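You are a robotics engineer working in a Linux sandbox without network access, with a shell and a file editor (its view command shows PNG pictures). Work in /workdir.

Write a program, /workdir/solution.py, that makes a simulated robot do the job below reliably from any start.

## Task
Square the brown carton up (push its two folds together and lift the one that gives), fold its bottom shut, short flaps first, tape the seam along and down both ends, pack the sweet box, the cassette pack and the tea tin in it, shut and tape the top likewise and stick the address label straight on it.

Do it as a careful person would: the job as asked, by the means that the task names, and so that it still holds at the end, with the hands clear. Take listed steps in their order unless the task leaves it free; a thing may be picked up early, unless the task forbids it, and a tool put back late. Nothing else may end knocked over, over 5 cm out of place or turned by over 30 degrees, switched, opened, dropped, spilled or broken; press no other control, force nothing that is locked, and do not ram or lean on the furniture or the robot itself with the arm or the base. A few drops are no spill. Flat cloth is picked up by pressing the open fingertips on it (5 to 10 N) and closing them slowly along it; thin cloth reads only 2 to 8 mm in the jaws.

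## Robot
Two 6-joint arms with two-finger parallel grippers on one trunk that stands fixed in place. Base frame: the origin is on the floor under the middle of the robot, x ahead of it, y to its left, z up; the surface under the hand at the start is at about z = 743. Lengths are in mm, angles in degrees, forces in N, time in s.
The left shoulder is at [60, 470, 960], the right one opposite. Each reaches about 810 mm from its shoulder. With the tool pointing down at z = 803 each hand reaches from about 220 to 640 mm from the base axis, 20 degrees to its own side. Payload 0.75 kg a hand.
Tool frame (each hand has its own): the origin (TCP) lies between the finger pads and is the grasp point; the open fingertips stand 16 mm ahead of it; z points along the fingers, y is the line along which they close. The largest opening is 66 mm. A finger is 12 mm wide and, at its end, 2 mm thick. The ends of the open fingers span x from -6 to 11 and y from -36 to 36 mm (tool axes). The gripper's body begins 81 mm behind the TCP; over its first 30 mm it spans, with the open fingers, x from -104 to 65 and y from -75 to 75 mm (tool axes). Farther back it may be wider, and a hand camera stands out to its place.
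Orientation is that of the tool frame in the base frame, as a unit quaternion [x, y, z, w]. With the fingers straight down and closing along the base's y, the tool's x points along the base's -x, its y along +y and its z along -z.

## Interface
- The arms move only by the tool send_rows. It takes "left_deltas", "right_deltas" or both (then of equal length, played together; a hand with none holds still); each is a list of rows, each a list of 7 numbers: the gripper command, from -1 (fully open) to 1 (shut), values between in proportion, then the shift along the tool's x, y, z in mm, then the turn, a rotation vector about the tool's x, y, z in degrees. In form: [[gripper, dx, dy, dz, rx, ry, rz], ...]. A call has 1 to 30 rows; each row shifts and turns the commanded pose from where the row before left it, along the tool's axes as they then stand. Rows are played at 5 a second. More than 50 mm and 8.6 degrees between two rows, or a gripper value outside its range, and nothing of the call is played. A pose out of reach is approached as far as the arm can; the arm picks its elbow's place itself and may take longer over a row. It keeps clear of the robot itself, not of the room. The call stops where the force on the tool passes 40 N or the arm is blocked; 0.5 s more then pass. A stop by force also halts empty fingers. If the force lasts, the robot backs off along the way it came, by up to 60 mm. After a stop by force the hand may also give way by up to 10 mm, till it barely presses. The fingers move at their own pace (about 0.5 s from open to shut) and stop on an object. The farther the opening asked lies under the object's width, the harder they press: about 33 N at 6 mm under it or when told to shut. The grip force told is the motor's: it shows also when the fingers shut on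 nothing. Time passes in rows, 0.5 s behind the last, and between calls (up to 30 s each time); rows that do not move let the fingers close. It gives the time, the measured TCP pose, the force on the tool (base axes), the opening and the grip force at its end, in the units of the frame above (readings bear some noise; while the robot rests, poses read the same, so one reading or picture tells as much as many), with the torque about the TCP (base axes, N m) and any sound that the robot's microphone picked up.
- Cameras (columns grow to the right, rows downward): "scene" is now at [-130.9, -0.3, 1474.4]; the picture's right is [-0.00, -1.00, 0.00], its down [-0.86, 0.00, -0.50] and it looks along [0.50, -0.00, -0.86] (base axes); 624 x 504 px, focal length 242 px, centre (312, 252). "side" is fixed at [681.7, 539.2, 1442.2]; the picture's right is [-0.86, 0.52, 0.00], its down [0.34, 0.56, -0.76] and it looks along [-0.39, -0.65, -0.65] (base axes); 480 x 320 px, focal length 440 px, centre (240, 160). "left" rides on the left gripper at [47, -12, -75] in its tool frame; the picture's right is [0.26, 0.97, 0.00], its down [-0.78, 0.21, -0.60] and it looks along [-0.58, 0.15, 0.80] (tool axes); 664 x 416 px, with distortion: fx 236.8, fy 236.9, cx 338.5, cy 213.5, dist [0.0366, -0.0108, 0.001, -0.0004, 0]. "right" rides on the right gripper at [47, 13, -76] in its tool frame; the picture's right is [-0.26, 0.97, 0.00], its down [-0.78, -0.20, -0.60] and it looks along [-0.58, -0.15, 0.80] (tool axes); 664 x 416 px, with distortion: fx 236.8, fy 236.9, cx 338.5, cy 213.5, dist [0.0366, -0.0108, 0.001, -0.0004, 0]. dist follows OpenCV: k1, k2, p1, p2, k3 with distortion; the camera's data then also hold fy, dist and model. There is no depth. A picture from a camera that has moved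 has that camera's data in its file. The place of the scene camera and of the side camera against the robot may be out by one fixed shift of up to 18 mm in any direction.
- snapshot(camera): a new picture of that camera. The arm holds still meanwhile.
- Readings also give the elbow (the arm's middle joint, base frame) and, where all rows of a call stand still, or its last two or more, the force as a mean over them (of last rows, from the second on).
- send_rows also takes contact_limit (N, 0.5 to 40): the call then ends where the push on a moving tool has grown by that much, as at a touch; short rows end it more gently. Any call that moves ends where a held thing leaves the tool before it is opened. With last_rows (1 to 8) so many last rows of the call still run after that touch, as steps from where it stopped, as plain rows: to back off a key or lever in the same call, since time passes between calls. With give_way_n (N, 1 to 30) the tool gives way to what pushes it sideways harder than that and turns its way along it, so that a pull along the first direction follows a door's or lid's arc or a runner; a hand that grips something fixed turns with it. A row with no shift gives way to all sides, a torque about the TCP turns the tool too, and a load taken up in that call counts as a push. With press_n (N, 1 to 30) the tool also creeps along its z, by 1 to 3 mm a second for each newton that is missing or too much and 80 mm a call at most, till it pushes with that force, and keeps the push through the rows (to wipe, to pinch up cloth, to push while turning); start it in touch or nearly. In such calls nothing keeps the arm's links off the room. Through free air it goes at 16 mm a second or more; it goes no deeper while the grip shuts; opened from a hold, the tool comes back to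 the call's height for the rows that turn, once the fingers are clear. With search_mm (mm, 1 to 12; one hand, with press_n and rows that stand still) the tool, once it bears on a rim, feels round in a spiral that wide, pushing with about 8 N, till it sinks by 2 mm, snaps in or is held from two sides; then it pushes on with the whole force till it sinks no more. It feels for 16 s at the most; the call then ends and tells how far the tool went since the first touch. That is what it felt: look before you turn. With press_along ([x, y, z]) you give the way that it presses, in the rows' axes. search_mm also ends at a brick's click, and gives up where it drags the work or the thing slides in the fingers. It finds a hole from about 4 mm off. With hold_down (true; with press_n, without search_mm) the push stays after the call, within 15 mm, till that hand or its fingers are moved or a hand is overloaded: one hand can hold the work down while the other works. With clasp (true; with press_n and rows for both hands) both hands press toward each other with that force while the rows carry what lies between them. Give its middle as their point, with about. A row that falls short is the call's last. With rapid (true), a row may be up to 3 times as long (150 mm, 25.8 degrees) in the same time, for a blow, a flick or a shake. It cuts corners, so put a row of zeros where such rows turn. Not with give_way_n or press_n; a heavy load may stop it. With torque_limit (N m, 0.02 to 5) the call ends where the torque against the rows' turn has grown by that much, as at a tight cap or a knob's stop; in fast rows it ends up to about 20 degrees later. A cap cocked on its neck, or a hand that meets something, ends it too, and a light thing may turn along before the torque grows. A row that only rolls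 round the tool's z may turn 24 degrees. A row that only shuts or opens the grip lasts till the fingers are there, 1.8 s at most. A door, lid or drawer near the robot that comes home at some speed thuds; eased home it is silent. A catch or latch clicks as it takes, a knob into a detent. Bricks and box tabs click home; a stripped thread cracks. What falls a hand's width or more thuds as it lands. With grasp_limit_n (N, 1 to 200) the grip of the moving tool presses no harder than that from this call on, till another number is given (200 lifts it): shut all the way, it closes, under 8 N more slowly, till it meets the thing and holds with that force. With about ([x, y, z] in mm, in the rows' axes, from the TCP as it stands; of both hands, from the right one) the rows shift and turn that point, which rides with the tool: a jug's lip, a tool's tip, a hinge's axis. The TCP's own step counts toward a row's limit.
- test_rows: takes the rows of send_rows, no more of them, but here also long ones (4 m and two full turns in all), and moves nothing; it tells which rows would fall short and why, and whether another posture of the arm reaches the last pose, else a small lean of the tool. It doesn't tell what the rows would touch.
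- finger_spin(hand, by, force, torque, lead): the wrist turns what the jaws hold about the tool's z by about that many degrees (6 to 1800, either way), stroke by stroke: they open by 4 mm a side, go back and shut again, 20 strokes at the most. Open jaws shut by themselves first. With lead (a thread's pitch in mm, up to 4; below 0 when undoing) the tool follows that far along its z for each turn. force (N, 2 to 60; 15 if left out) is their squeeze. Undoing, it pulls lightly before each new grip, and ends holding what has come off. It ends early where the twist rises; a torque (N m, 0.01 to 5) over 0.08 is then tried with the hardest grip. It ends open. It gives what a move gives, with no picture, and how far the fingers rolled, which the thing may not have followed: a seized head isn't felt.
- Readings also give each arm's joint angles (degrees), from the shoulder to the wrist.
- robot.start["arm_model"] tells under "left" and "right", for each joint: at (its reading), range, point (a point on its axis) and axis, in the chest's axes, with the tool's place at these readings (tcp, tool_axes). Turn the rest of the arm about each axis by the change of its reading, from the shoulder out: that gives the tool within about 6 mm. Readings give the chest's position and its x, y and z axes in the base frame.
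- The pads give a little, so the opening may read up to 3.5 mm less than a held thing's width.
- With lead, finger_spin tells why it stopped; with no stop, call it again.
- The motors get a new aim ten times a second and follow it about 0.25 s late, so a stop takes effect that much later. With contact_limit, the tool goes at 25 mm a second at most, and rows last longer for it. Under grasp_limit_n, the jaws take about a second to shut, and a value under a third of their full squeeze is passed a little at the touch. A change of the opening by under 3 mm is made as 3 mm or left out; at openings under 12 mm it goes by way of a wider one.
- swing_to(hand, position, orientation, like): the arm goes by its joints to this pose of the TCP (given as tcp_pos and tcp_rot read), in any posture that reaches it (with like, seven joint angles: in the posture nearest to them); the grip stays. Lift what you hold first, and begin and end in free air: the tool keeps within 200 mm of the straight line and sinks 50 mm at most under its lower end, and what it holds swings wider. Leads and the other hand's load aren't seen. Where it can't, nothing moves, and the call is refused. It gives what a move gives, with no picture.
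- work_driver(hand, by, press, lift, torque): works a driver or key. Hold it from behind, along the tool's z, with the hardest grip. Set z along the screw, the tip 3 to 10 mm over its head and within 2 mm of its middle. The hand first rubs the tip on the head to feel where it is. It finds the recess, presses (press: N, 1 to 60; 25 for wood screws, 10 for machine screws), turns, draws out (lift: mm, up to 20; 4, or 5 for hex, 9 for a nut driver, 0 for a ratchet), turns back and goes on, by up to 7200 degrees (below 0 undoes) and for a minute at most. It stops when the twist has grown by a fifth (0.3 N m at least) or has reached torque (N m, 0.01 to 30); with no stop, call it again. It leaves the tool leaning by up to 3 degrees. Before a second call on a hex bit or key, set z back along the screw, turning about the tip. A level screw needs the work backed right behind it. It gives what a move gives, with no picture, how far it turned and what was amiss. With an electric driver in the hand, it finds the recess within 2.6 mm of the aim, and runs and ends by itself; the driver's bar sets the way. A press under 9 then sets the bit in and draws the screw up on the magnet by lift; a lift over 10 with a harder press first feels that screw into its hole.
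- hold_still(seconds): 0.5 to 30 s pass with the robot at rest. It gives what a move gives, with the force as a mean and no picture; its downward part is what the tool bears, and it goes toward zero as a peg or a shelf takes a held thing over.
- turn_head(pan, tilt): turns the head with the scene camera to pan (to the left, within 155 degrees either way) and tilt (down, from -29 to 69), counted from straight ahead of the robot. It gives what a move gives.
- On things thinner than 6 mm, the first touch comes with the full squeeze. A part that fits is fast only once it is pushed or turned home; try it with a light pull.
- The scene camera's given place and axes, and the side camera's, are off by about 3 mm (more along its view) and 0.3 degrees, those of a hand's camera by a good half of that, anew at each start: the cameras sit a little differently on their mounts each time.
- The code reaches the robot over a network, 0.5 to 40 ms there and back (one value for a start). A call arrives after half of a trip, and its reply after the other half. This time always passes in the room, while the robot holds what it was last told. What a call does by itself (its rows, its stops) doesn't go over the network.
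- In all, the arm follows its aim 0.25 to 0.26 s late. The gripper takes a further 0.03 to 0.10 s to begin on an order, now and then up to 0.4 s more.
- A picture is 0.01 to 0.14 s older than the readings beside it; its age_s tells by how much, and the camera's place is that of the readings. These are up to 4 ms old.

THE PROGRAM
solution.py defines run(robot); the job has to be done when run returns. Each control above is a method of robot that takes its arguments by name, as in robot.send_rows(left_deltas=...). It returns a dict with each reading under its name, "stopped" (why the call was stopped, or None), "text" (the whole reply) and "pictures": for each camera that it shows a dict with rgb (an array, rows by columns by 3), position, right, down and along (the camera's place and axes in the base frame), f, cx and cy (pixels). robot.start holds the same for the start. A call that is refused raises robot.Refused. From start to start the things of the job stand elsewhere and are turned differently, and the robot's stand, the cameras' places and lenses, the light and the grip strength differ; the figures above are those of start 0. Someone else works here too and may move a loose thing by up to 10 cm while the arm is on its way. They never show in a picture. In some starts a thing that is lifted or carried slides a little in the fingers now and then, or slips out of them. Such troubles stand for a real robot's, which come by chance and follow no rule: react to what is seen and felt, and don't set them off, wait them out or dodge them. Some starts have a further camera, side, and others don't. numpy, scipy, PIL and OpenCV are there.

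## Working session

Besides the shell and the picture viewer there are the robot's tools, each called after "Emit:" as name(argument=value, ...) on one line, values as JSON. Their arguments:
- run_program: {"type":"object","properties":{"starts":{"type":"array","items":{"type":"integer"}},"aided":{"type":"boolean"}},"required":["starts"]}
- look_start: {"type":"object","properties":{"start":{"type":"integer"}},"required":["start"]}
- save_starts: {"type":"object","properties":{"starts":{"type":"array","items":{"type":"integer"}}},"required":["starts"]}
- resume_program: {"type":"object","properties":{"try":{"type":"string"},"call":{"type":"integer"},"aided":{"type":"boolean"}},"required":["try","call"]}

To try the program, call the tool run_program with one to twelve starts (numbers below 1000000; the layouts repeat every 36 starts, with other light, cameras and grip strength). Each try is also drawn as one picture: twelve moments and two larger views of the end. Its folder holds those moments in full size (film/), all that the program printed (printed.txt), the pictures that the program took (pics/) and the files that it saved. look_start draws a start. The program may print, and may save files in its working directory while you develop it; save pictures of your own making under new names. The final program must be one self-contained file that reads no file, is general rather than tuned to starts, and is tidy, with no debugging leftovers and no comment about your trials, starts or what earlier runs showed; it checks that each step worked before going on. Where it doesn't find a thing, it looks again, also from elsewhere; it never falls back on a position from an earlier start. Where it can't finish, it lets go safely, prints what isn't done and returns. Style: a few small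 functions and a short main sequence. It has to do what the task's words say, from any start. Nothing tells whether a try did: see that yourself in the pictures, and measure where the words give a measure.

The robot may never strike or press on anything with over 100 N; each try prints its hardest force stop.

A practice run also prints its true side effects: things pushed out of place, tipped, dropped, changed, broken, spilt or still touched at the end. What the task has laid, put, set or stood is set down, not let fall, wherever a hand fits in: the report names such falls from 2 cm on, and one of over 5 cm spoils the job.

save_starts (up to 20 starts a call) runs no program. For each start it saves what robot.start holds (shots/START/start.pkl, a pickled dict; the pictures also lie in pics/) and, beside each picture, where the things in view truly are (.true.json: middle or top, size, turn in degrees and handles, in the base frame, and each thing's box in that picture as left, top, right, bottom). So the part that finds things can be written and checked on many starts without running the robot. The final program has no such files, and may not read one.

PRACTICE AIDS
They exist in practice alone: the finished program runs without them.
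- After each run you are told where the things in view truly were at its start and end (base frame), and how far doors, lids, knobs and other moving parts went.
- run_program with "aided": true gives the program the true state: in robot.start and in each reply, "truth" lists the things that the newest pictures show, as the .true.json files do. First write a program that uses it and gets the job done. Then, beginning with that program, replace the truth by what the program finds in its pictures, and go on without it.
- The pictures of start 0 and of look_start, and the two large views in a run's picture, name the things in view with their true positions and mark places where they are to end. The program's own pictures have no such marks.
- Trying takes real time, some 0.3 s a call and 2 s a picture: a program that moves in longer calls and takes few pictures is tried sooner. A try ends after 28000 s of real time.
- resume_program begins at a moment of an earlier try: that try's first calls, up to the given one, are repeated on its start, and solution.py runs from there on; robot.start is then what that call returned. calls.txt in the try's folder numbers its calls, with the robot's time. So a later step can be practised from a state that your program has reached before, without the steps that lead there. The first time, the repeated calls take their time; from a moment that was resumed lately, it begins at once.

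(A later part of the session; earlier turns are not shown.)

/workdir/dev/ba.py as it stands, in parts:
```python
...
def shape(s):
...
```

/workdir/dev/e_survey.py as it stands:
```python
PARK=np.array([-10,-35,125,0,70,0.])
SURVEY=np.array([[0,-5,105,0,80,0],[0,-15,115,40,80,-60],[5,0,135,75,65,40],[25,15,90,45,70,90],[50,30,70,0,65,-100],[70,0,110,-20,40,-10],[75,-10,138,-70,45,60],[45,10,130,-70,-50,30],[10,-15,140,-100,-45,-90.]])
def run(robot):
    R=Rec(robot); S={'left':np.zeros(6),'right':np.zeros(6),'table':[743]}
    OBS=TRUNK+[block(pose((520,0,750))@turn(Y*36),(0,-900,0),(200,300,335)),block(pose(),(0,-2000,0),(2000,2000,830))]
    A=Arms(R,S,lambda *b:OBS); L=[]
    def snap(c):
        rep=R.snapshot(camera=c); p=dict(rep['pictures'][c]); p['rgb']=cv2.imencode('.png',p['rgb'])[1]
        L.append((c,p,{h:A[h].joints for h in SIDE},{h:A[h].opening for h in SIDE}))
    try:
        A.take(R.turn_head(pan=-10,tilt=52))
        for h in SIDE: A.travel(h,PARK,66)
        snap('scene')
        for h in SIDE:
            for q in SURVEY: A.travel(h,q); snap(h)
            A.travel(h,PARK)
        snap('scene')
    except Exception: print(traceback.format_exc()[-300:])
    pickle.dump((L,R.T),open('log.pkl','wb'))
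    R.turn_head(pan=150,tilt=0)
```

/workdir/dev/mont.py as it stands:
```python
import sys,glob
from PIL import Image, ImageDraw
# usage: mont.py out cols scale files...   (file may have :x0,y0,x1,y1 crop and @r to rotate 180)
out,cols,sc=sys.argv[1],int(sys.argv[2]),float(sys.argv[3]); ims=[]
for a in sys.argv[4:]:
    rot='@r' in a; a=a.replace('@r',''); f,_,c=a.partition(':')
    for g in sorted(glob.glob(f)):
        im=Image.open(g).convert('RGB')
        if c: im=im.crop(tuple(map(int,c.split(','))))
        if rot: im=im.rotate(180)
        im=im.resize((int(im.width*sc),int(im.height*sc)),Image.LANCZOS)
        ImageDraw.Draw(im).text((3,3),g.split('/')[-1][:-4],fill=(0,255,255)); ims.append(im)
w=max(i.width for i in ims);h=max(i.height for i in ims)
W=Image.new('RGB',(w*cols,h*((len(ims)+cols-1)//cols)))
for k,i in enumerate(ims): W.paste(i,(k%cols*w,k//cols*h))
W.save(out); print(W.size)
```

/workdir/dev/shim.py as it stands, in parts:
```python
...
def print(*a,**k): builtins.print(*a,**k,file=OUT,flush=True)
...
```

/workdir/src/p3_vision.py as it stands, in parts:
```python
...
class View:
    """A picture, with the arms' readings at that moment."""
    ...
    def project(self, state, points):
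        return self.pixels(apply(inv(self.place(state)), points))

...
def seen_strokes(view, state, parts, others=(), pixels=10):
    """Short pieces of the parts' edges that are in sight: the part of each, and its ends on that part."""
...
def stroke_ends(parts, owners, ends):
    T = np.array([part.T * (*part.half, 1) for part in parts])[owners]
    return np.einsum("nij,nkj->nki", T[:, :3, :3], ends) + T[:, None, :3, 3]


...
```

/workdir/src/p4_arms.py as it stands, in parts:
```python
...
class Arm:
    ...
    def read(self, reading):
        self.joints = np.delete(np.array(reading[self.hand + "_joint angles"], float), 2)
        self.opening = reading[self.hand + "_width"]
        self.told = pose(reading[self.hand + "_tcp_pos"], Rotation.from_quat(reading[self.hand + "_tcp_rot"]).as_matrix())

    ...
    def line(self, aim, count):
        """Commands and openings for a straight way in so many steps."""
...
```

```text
truly, parts that move: brown carton back bottom flap turns from 90 (shut) to 0 (open) degrees: 0 at the start, 0 to 0 on the way, 0 at the end; brown carton left bottom flap turns from 90 (shut) to 0 (open) degrees: 0 at the start, 0 to 0 on the way, 0 at the end; brown carton front bottom flap turns from 90 (shut) to 0 (open) degrees: 0 at the start, 0 to 0 on the way, 0 at the end; brown carton back wall turns from 90 (shut) to 0 (open) degrees: 178 at the start, 178 to 178 on the way, 178 at the end; brown carton left wall turns from 90 (shut) to 0 (open) degrees: 2 at the start, 2 to 2 on the way, 2 at the end; brown carton back top flap turns from 90 (shut) to 0 (open) degrees: 0 at the start, 0 to 0 on the way, 0 at the end; brown carton front top flap turns from 90 (shut) to 0 (open) degrees: 0 at the start, 0 to 0 on the way, 0 at the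 end; brown carton left top flap turns from 90 (shut) to 0 (open) degrees: 0 at the start, 0 to 0 on the way, 0 at the end

start 7: the program ran to its end; ended at 103 s after 56 calls; force stops 0; side effects: none; picture: runs/075_start7/film.png
truly, at the start (base frame, mm): brown carton middle [487.0, -89.0, 740.0], turned -90.0 degrees; sweet box middle [449.0, 106.0, 757.0], turned -6.0 degrees; brown carton inside top [440.0, -89.0, 817.0], turned -90.0 degrees; cassette pack middle [425.0, 245.0, 774.0], turned 27.0 degrees; tea tin middle [538.0, 209.0, 774.0], turned 133.0 degrees; address label middle [652.0, 129.0, 814.0], turned -65.0 degrees; brown carton back bottom flap middle [395.0, -239.0, 750.0], turned to 0.0 degrees (shut 90.0, open 0.0); brown carton front bottom flap middle [396.0, -89.0, 740.0], turned to 0.0 degrees (shut 90.0, open 0.0); brown carton left bottom flap middle [400.0, -54.0, 747.0], turned to 0.0 degrees (shut 90.0, open 0.0); brown carton back wall middle [486.0, -239.0, 750.0], turned to 178.0 degrees (shut 90.0, open 0.0); brown carton left wall middle [487.0, -54.0, 747.0], turned to 2.0 degrees (shut 90.0, open 0.0); brown carton back top flap middle [578.0, -240.0, 750.0], turned to 0.0 degrees (shut 90.0, open 0.0); brown carton front top flap middle [578.0, -90.0, 740.0], turned to 0.0 degrees (shut 90.0, open 0.0); brown carton left top flap middle [574.0, -54.0, 747.0], turned to 0.0 degrees (shut 90.0, open 0.0); red tape gun middle [465.0, -440.0, 768.0], turned 6.0 degrees; label feeder middle [687.0, 145.0, 776.0], turned -65.0 degrees
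truly, at the end (base frame, mm): brown carton middle [487.0, -89.0, 740.0], turned -90.0 degrees; sweet box middle [449.0, 106.0, 757.0], turned -6.0 degrees; brown carton inside top [440.0, -89.0, 817.0], turned -90.0 degrees; cassette pack middle [425.0, 245.0, 774.0], turned 27.0 degrees; tea tin middle [538.0, 209.0, 774.0], turned 133.0 degrees; address label middle [652.0, 129.0, 814.0], turned -65.0 degrees; red tape gun middle [465.0, -440.0, 768.0], turned 6.0 degrees; brown carton right bottom flap middle [399.0, -274.0, 743.0], turned to -0.0 degrees (shut 90.0, open 0.0); brown carton back bottom flap middle [395.0, -239.0, 750.0], turned to 0.0 degrees (shut 90.0, open 0.0); brown carton right wall middle [486.0, -275.0, 743.0], turned to 2.0 degrees (shut 90.0, open 0.0); brown carton back wall middle [486.0, -239.0, 750.0], turned to 178.0 degrees (shut 90.0, open 0.0)
truly, parts that move: brown carton back bottom flap turns from 90 (shut) to 0 (open) degrees: 0 at the start, 0 to 0 on the way, 0 at the end; brown carton front bottom flap turns from 90 (shut) to 0 (open) degrees: 0 at the start, 0 to 0 on the way, 0 at the end; brown carton left bottom flap turns from 90 (shut) to 0 (open) degrees: 0 at the start, 0 to 0 on the way, 0 at the end; brown carton back wall turns from 90 (shut) to 0 (open) degrees: 178 at the start, 178 to 178 on the way, 178 at the end; brown carton left wall turns from 90 (shut) to 0 (open) degrees: 2 at the start, 2 to 2 on the way, 2 at the end; brown carton back top flap turns from 90 (shut) to 0 (open) degrees: 0 at the start, 0 to 0 on the way, 0 at the end; brown carton front top flap turns from 90 (shut) to 0 (open) degrees: 0 at the start, 0 to 0 on the way, 0 at the end; brown carton left top flap turns from 90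 (shut) to 0 (open) degrees: 0 at the start, 0 to 0 on the way, 0 at the end

start 8: the program ran to its end; ended at 102 s after 56 calls; force stops 0; side effects: none; picture: runs/075_start8/film.png
truly, at the start (base frame, mm): brown carton middle [382.0, -237.0, 733.0], turned -111.0 degrees; sweet box middle [455.0, 0.0, 749.0], turned -62.0 degrees; brown carton inside top [338.0, -220.0, 810.0], turned -111.0 degrees; cassette pack middle [407.0, 166.0, 766.0], turned -173.0 degrees; tea tin middle [517.0, 172.0, 766.0], turned 15.0 degrees; address label middle [610.0, -29.0, 806.0], turned -79.0 degrees; brown carton left wall middle [395.0, -205.0, 739.0], turned to 2.0 degrees (shut 90.0, open 0.0); brown carton left bottom flap middle [313.0, -173.0, 739.0], turned to 0.0 degrees (shut 90.0, open 0.0); brown carton front bottom flap middle [297.0, -204.0, 733.0], turned to 0.0 degrees (shut 90.0, open 0.0); brown carton left top flap middle [476.0, -236.0, 739.0], turned to 0.0 degrees (shut 90.0, open 0.0); brown carton front top flap middle [467.0, -270.0, 733.0], turned to 0.0 degrees (shut 90.0, open 0.0); brown carton back wall middle [328.0, -377.0, 742.0], turned to 178.0 degrees (shut 90.0, open 0.0); brown carton back bottom flap middle [243.0, -344.0, 742.0], turned to 0.0 degrees (shut 90.0, open 0.0); brown carton back top flap middle [413.0, -410.0, 742.0], turned to 0.0 degrees (shut 90.0, open 0.0); label feeder middle [647.0, -22.0, 769.0], turned -79.0 degrees
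truly, at the end (base frame, mm): brown carton middle [382.0, -237.0, 733.0], turned -111.0 degrees; sweet box middle [455.0, 0.0, 749.0], turned -62.0 degrees; brown carton inside top [338.0, -220.0, 810.0], turned -111.0 degrees; cassette pack middle [407.0, 166.0, 766.0], turned -173.0 degrees; tea tin middle [517.0, 172.0, 766.0], turned 15.0 degrees; address label middle [610.0, -29.0, 806.0], turned -79.0 degrees; brown carton back wall middle [328.0, -377.0, 742.0], turned to 178.0 degrees (shut 90.0, open 0.0); brown carton back top flap middle [413.0, -410.0, 742.0], turned to 0.0 degrees (shut 90.0, open 0.0); red tape gun middle [421.0, -634.0, 760.0], turned -17.0 degrees; brown carton back bottom flap middle [243.0, -344.0, 742.0], turned to 0.0 degrees (shut 90.0, open 0.0); brown carton front top flap middle [467.0, -270.0, 733.0], turned to 0.0 degrees (shut 90.0, open 0.0); brown carton front bottom flap middle [297.0, -204.0, 733.0], turned to 0.0 degrees (shut 90.0, open 0.0); brown carton left wall middle [395.0, -205.0, 739.0], turned to 2.0 degrees (shut 90.0, open 0.0)
truly, parts that move: brown carton left wall turns from 90 (shut) to 0 (open) degrees: 2 at the start, 2 to 2 on the way, 2 at the end; brown carton left bottom flap turns from 90 (shut) to 0 (open) degrees: 0 at the start, 0 to 0 on the way, 0 at the end; brown carton front bottom flap turns from 90 (shut) to 0 (open) degrees: 0 at the start, 0 to 0 on the way, 0 at the end; brown carton left top flap turns from 90 (shut) to 0 (open) degrees: 0 at the start, 0 to 0 on the way, 0 at the end; brown carton front top flap turns from 90 (shut) to 0 (open) degrees: 0 at the start, 0 to 0 on the way, 0 at the end; brown carton back wall turns from 90 (shut) to 0 (open) degrees: 178 at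 the start, 178 to 178 on the way, 178 at the end; brown carton back bottom flap turns from 90 (shut) to 0 (open) degrees: 0 at the start, 0 to 0 on the way, 0 at the end; brown carton back top flap turns from 90 (shut) to 0 (open) degrees: 0 at the start, 0 to 0 on the way, 0 at the end

start 9: the program ran to its end; ended at 99 s after 54 calls; force stops 0; side effects: none; picture: runs/075_start9/film.png
truly, at the start (base frame, mm): brown carton middle [302.0, -318.0, 749.0], turned -73.0 degrees; sweet box middle [380.0, -128.0, 765.0], turned -10.0 degrees; brown carton inside top [257.0, -332.0, 825.0], turned -73.0 degrees; cassette pack middle [360.0, 113.0, 782.0], turned 176.0 degrees; tea tin middle [334.0, -1.0, 782.0], turned 135.0 degrees; address label middle [485.0, -13.0, 822.0], turned -96.0 degrees; brown carton left wall middle [292.0, -285.0, 755.0], turned to 2.0 degrees (shut 90.0, open 0.0); brown carton front top flap middle [390.0, -292.0, 749.0], turned to 0.0 degrees (shut 90.0, open 0.0); brown carton left top flap middle [376.0, -260.0, 755.0], turned to 0.0 degrees (shut 90.0, open 0.0); brown carton back wall middle [345.0, -462.0, 758.0], turned to 178.0 degrees (shut 90.0, open 0.0); brown carton back top flap middle [432.0, -436.0, 758.0], turned to 0.0 degrees (shut 90.0, open 0.0); label feeder middle [523.0, -17.0, 784.0], turned -96.0 degrees; brown carton left bottom flap middle [208.0, -310.0, 755.0], turned to 0.0 degrees (shut 90.0, open 0.0); brown carton front bottom flap middle [215.0, -344.0, 749.0], turned to 0.0 degrees (shut 90.0, open 0.0); brown carton back bottom flap middle [257.0, -488.0, 758.0], turned to 0.0 degrees (shut 90.0, open 0.0); brown carton leaflet middle [631.0, -397.0, 880.0], turned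 -105.0 degrees
truly, at the end (base frame, mm): brown carton middle [302.0, -318.0, 749.0], turned -73.0 degrees; sweet box middle [380.0, -128.0, 765.0], turned -10.0 degrees; brown carton inside top [257.0, -332.0, 825.0], turned -73.0 degrees; cassette pack middle [360.0, 113.0, 782.0], turned 176.0 degrees; tea tin middle [334.0, -1.0, 782.0], turned 135.0 degrees; address label middle [485.0, -13.0, 822.0], turned -96.0 degrees; brown carton back bottom flap middle [257.0, -488.0, 758.0], turned to 0.0 degrees (shut 90.0, open 0.0); brown carton back wall middle [345.0, -462.0, 758.0], turned to 178.0 degrees (shut 90.0, open 0.0); brown carton back top flap middle [432.0, -436.0, 758.0], turned to 0.0 degrees (shut 90.0, open 0.0); red tape gun middle [287.0, -727.0, 776.0], turned -6.0 degrees; brown carton front bottom flap middle [215.0, -344.0, 749.0], turned to 0.0 degrees (shut 90.0, open 0.0); brown carton left bottom flap middle [208.0, -310.0, 755.0], turned to 0.0 degrees (shut 90.0, open 0.0); brown carton left wall middle [292.0, -285.0, 755.0], turned to 2.0 degrees (shut 90.0, open 0.0); brown carton front top flap middle [390.0, -292.0, 749.0], turned to 0.0 degrees (shut 90.0, open 0.0); brown carton left top flap middle [376.0, -260.0, 755.0], turned to 0.0 degrees (shut 90.0, open 0.0); brown carton leaflet middle [631.0, -397.0, 880.0], turned -105.0 degrees
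truly, parts that move: brown carton left wall turns from 90 (shut) to 0 (open) degrees: 2 at the start, 2 to 2 on the way, 2 at the end; brown carton front top flap turns from 90 (shut) to 0 (open) degrees: 0 at the start, 0 to 0 on the way, 0 at the end; brown carton left top flap turns from 90 (shut) to 0 (open) degrees: 0 at the start, 0 to 0 on the way, 0 at the end; brown carton back wall turns from 90 (shut) to 0 (open) degrees: 178 at the start, 178 to 178 on the way, 178 at the end; brown carton back top flap turns from 90 (shut) to 0 (open) degrees: 0 at the start, 0 to 0 on the way, 0 at the end; brown carton left bottom flap turns from 90 (shut) to 0 (open) degrees: 0 at the start, 0 to 0 on the way, 0 at the end; brown carton front bottom flap turns from 90 (shut) to 0 (open) degrees: 0 at the start, 0 to 0 on the way, 0 at the end; brown carton back bottom flap turns from 90 (shut) to 0 (open) degrees: 0 at the start, 0 to 0 on the way, 0 at the end

start 10: the program ran to its end; ended at 101 s after 54 calls; force stops 0; side effects: none; picture: runs/075_start10/film.png
truly, at the start (base frame, mm): brown carton middle [699.0, -188.0, 751.0], turned -24.0 degrees; sweet box middle [540.0, 38.0, 767.0], turned 63.0 degrees; brown carton inside top [680.0, -231.0, 828.0], turned -24.0 degrees; cassette pack middle [439.0, 208.0, 784.0], turned 154.0 degrees; tea tin middle [412.0, 127.0, 784.0], turned 121.0 degrees; address label middle [656.0, 153.0, 824.0], turned -27.0 degrees; label feeder middle [674.0, 187.0, 787.0], turned -27.0 degrees; brown carton left bottom flap middle [631.0, -253.0, 757.0], turned to 0.0 degrees (shut 90.0, open 0.0); brown carton left wall middle [667.0, -173.0, 757.0], turned to 2.0 degrees (shut 90.0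, open 0.0)
truly, at the end (base frame, mm): brown carton middle [699.0, -188.0, 751.0], turned -24.0 degrees; sweet box middle [540.0, 38.0, 767.0], turned 63.0 degrees; brown carton inside top [680.0, -231.0, 828.0], turned -24.0 degrees; cassette pack middle [439.0, 208.0, 784.0], turned 154.0 degrees; tea tin middle [412.0, 127.0, 784.0], turned 121.0 degrees; address label middle [656.0, 153.0, 824.0], turned -27.0 degrees
truly, parts that move: brown carton left bottom flap turns from 90 (shut) to 0 (open) degrees: 0 at the start, 0 to 0 on the way, 0 at the end; brown carton left wall turns from 90 (shut) to 0 (open) degrees: 2 at the start, 2 to 2 on the way, 2 at the end; brown carton left top flap turns from 90 (shut) to 0 (open) degrees: 0 at the start, 0 to 0 on the way, 0 at the end; brown carton front top flap turns from 90 (shut) to 0 (open) degrees: 0 at the start, 0 to 0 on the way, 0 at the end; brown carton front bottom flap turns from 90 (shut) to 0 (open) degrees: 0 at the start, 0 to 0 on the way, 0 at the end

start 11: the program ran to its end; ended at 103 s after 56 calls; force stops 0; side effects: none; picture: runs/075_start11/film.png
truly, at the start (base frame, mm): brown carton middle [380.0, 9.0, 745.0], turned -91.0 degrees; sweet box middle [442.0, 231.0, 761.0], turned -141.0 degrees; brown carton inside top [333.0, 9.0, 821.0], turned -91.0 degrees; cassette pack middle [306.0, 297.0, 778.0], turned -71.0 degrees; tea tin middle [585.0, 190.0, 778.0], turned 13.0 degrees; address label middle [552.0, 307.0, 818.0], turned -89.0 degrees; brown carton front bottom flap middle [289.0, 10.0, 745.0], turned to 0.0 degrees (shut 90.0, open 0.0); label feeder middle [590.0, 308.0, 780.0], turned -89.0 degrees; brown carton left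 bottom flap middle [293.0, 45.0, 751.0], turned to 0.0 degrees (shut 90.0, open 0.0); brown carton back bottom flap middle [287.0, -140.0, 754.0], turned to 0.0 degrees (shut 90.0, open 0.0); brown carton left wall middle [381.0, 44.0, 751.0], turned to 2.0 degrees (shut 90.0, open 0.0); brown carton back wall middle [378.0, -141.0, 754.0], turned to 178.0 degrees (shut 90.0, open 0.0); brown carton left top flap middle [468.0, 43.0, 751.0], turned to 0.0 degrees (shut 90.0, open 0.0); brown carton front top flap middle [472.0, 8.0, 745.0], turned to 0.0 degrees (shut 90.0, open 0.0); brown carton back top flap middle [470.0, -142.0, 754.0], turned to 0.0 degrees (shut 90.0, open 0.0)
truly, at the end (base frame, mm): brown carton middle [380.0, 9.0, 745.0], turned -91.0 degrees; sweet box middle [442.0, 231.0, 761.0], turned -141.0 degrees; brown carton inside top [333.0, 9.0, 821.0], turned -91.0 degrees; cassette pack middle [306.0, 297.0, 778.0], turned -71.0 degrees; tea tin middle [585.0, 190.0, 778.0], turned 13.0 degrees; address label middle [552.0, 307.0, 818.0], turned -89.0 degrees; red tape gun middle [490.0, -345.0, 772.0], turned 27.0 degrees; label feeder middle [590.0, 308.0, 780.0], turned -89.0 degrees
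truly, parts that move: brown carton front bottom flap turns from 90 (shut) to 0 (open) degrees: 0 at the start, 0 to 0 on the way, 0 at the end; brown carton left bottom flap turns from 90 (shut) to 0 (open) degrees: 0 at the start, 0 to 0 on the way, 0 at the end; brown carton back bottom flap turns from 90 (shut) to 0 (open) degrees: 0 at the start, 0 to 0 on the way, 0 at the end; brown carton left wall turns from 90 (shut) to 0 (open) degrees: 2 at the start, 2 to 2 on the way, 2 at the end; brown carton back wall turns from 90 (shut) to 0 (open) degrees: 178 at the start, 178 to 178 on the way, 178 at the end; brown carton left top flap turns from 90 (shut) to 0 (open) degrees: 0 at the start, 0 to 0 on the way, 0 at the end; brown carton front top flap turns from 90 (shut) to 0 (open) degrees: 0 at the start, 0 to 0 on the way, 0 at the end; brown carton back top flap turns from 90 (shut) to 0 (open) degrees: 0 at the start, 0 to 0 on the way, 0 at the end
```

```bash
cd /workdir; cat runs/075*/out.txt; python3 dev/mont.py v/a.png 5 0.58 $(ls runs/075_start7/pics/*.png | grep -v /000_)
```

```text
(1925, 1168)
```

View /workdir/v/a.png

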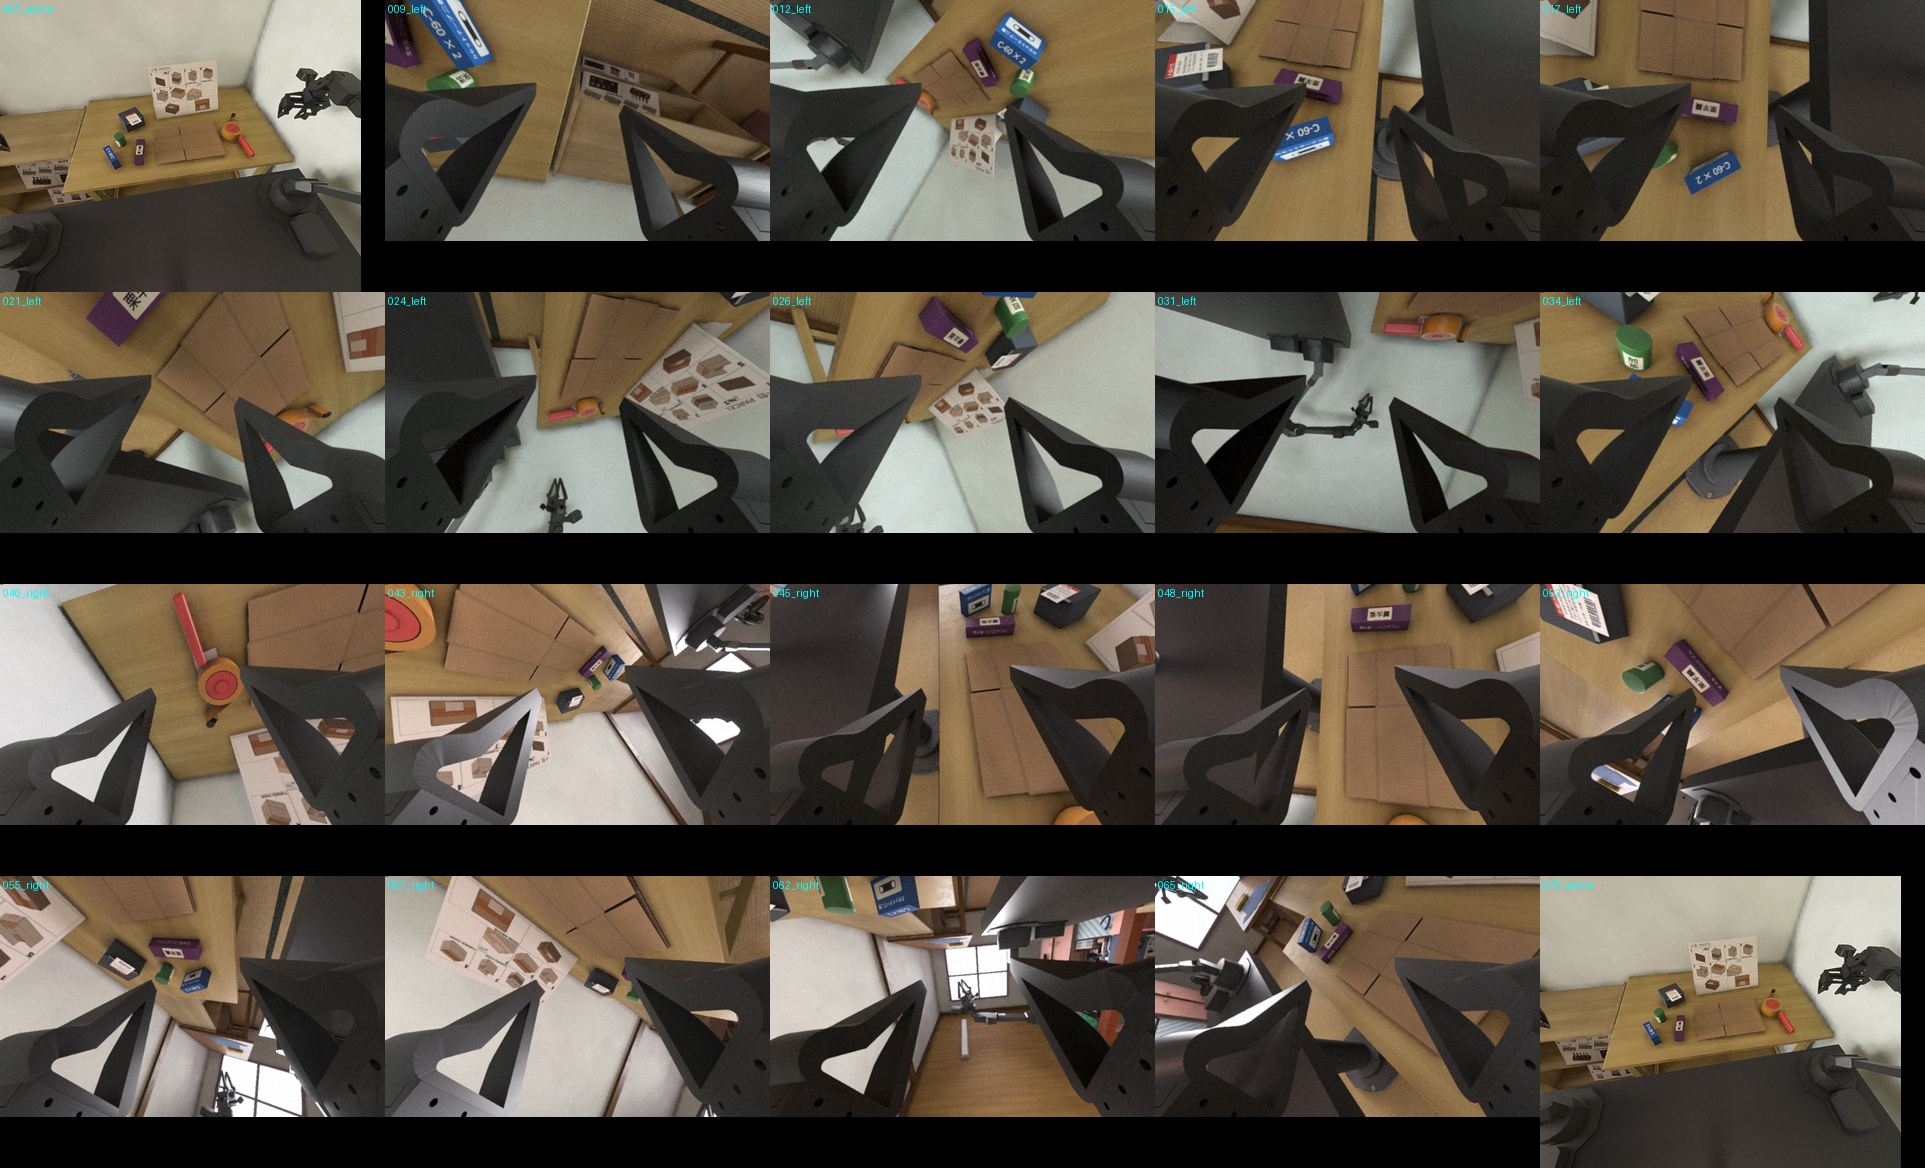

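```bash
cd /workdir; cat > dev/sv.py <<'EOF'
import sys,pickle,glob,time
for f in sorted(glob.glob('/workdir/src/p[1-8]*.py')): exec(compile(open(f).read(),f,'exec'))
np.set_printoptions(precision=1,suppress=True,linewidth=200)
def load(s):
    L,T=pickle.load(open(sorted(glob.glob(f'/workdir/runs/07[5-9]_start{s}/log.pkl'))[-1],'rb'))
    return [View(c,dict(p,rgb=cv2.imdecode(p['rgb'],1)),j,w) for c,p,j,w in L],T
def show(view,state,parts,sc=1,crop=None,others=()):
    im=cv2.resize(view.rgb,None,fx=sc,fy=sc,interpolation=cv2.INTER_CUBIC)
    uv=view.project(state,stroke_ends(parts,*seen_strokes(view,state,parts,others)))
    for a,b in (uv+.5)*sc-.5: cv2.line(im,tuple(((a*.7+b*.3)*16).astype(int).tolist()),tuple(((a*.3+b*.7)*16).astype(int).tolist()),(0,255,0),1,cv2.LINE_AA,4)
    return im if crop is None else im[int(crop[1]*sc):int(crop[3]*sc),int(crop[0]*sc):int(crop[2]*sc)]
def sheet(ims,cols,name='a'):
    h,w=max(i.shape[0] for i in ims),max(i.shape[1] for i in ims); W=np.zeros((h*-(-len(ims)//cols),w*cols,3),np.uint8)
    for k,i in enumerate(ims): W[k//cols*h:k//cols*h+i.shape[0],k%cols*w:k%cols*w+i.shape[1]]=i
    cv2.imwrite(f'/workdir/v/{name}.png',W[...,::-1])
EOF
cat > /tmp/a.py <<'EOF'
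exec(open('/workdir/dev/sv.py').read())
sheet([cv2.resize(load(s)[0][0].rgb[70:330,90:530],None,fx=1.4,fy=1.4,interpolation=cv2.INTER_CUBIC) for s in range(12)],3)
print(load(0)[1]['brown carton leaflet'],load(0)[1]['label feeder'],load(0)[1]['brown carton'],load(0)[1]['red tape gun'])
EOF
python3 /tmp/a.py
```

```text
Traceback (most recent call last):
  File "/tmp/a.py", line 3, in <module>
    print(load(0)[1]['brown carton leaflet'],load(0)[1]['label feeder'],load(0)[1]['brown carton'],load(0)[1]['red tape gun'])
          ~~~~~~~~~~^^^^^^^^^^^^^^^^^^^^^^^^
KeyError: 'brown carton leaflet'
```

View /workdir/v/a.png

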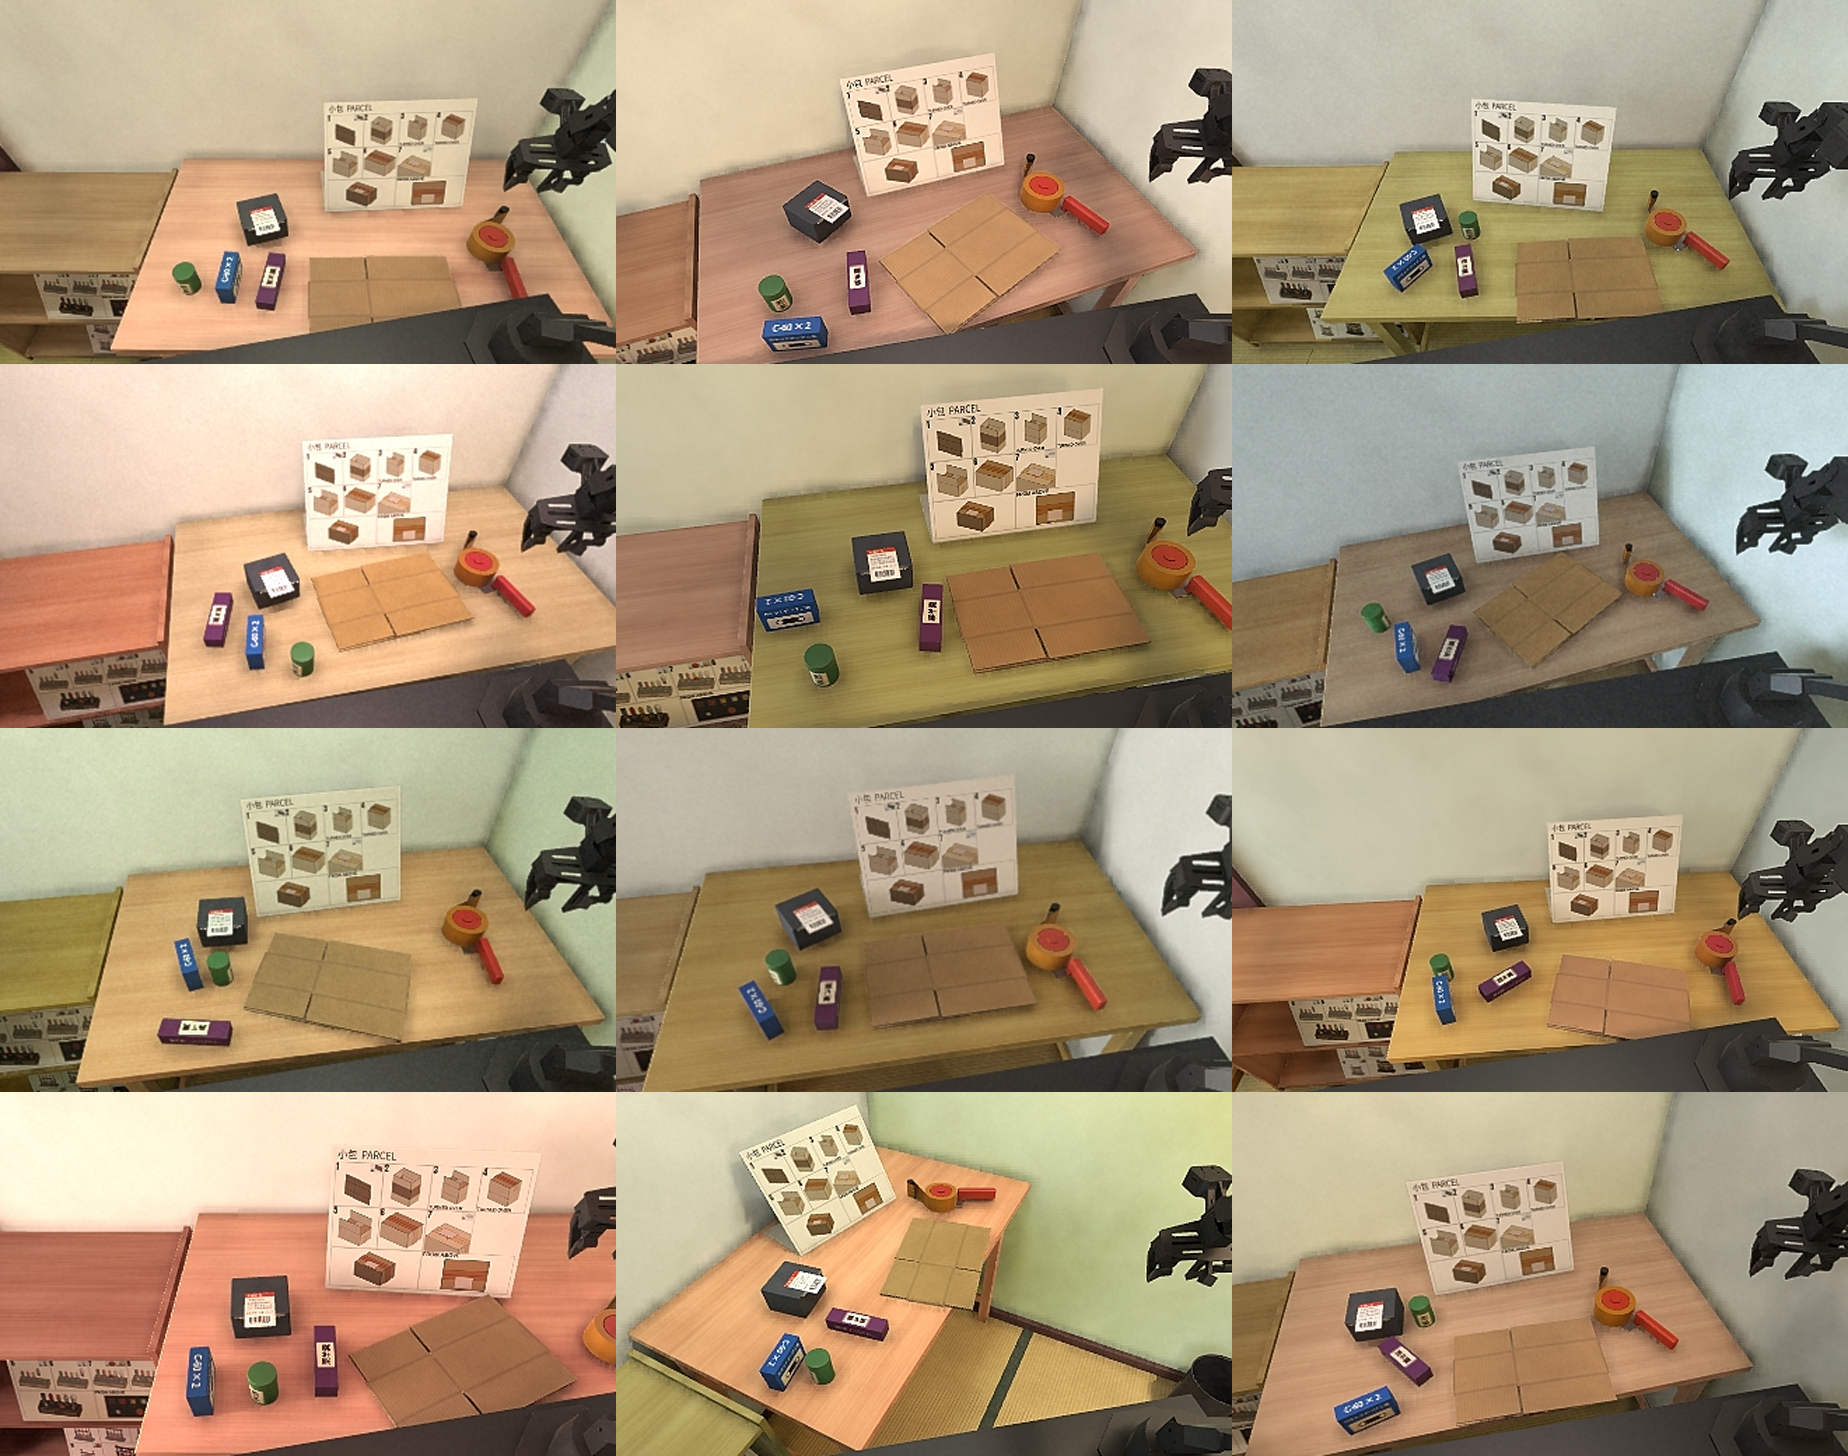

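```bash
cd /workdir && cat > /tmp/a.py <<'EOF'
exec(open('/workdir/dev/sv.py').read())
print(pickle.load(open('dev/dims.pkl','rb')))
T=load(0)[1]
for n in('leaflet','label feeder','red tape gun'): print(T[n])
S={k:np.zeros(6) for k in('left','right','scene camera','left camera','right camera')}
np.set_printoptions(precision=2)
for s in range(12):
    V,T=load(s); v=V[0]; I=v.rgb.astype(float)+8; L=np.log(I); out=[]
    for n,w in(('sweet box',(.5,-1,.5)),('cassette pack',(-1,0,1)),('tea tin',(-.7,1,-.3)),('red tape gun',(1,-1.5,.5)),('label feeder',(-.3,-.3,-.3))):
        if n not in T: continue
        x,y=v.project(S,np.array(T[n]['centre'])).astype(int); P=I[y-12:y+12,x-12:x+12].reshape(-1,3); k=np.argsort(-(np.log(P)@w))[:100]; out.append(np.median(P[k],0).astype(int)-8)
    print(s,*out,np.median(v.rgb[420:480,250:400].reshape(-1,3),0),np.median(v.rgb[200:290,200:400].reshape(-1,3),0))
V=load(7)[0]; sheet([cv2.resize(V[10].rgb[:280,200:480],None,fx=3,fy=3),cv2.resize(load(11)[0][10].rgb[:280,300:580],None,fx=3,fy=3)],2)
EOF
python3 /tmp/a.py
```

```text
{'D': array([3.2, 3.1, 3.5, 3.9]), 'F': array([ 59.4, -51. ,  56.5,  72. , -84.2,  74. ]), 'G': array([ 33.2,   8.4,  54.2,  52.4,  38.7, 140.1, -52.6,  12. ,  52.5,   1.1, -60.8,  11.4,  13.5,   3. ,  67.4]), 'P': array([-250.5,  175. ,  604.3,  835.4,  772.8])}
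{'name': 'brown carton leaflet', 'centre': [665.0, -411.0, 875.0], 'size': [420.0, 193.0, 265.0], 'yaw': -97.0, 'tilt': 0, 'foot_top_z': [743.0, 1008.0]}
{'name': 'label feeder', 'centre': [562.0, -3.0, 780.0], 'size': [120.0, 118.0, 75.0], 'yaw': -82.0, 'tilt': 0, 'foot_top_z': [743.0, 818.0]}
{'name': 'red tape gun', 'centre': [341.0, -601.0, 772.0], 'size': [307.0, 125.0, 58.0], 'yaw': -13.0, 'tilt': 0, 'foot_top_z': [743.0, 801.0], 'handles': [[246.0, -597.0, 772.0]]}
0 [108  64  89] [ 60  99 140] [ 86 126  71] [165  62  46] [48 42 33] [89. 83. 72.] [219. 170. 131.]
1 [118  65  97] [ 49  77 125] [ 83 114  69] [205  63  49] [48 39 33] [105.  90.  83.] [192. 142. 103.]
2 [99 58 83] [ 38  66 109] [ 66 104  60] [163  62  47] [37 34 31] [68. 64. 62.] [153. 132.  83.]
3 [128  63 105] [ 67 103 176] [109 146  90] [217  63  64] [66 54 51] [97. 80. 77.] [231. 172. 131.]
4 [96 44 66] [26 48 86] [59 86 50] [163  57  37] [60 42 36] [72. 63. 56.] [146. 114.  67.]
5 [77 44 77] [ 37  73 124] [52 93 52] [140  52  53] [29 30 29] [56. 56. 56.] [126. 104.  78.]
6 [69 37 44] [ 51  88 135] [ 79 126  69] [169  53  39] [35 35 28] [80. 78. 69.] [172. 141.  93.]
7 [74 42 55] [ 44  68 114] [43 65 34] [164  64  50] [59 55 52] [56. 50. 46.] [128.  98.  60.]
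8 [88 47 69] [ 46  80 128] [ 70 107  61] [162  54  54] [31 26 20] [90. 81. 74.] [182. 135.  82.]
9 [97 45 65] [ 54  78 119] [ 82 106  58] [155  62  55] [55 45 38] [75. 58. 52.] [189. 115.  92.]
10 [64 28 42] [ 40  77 133] [54 79 38] [48 46 38] [68. 63. 54.] [184. 149.  92.]
11 [102  52  85] [ 48  76 135] [ 78 117  65] [181  54  33] [44 36 30] [81. 71. 65.] [178. 132.  92.]
```

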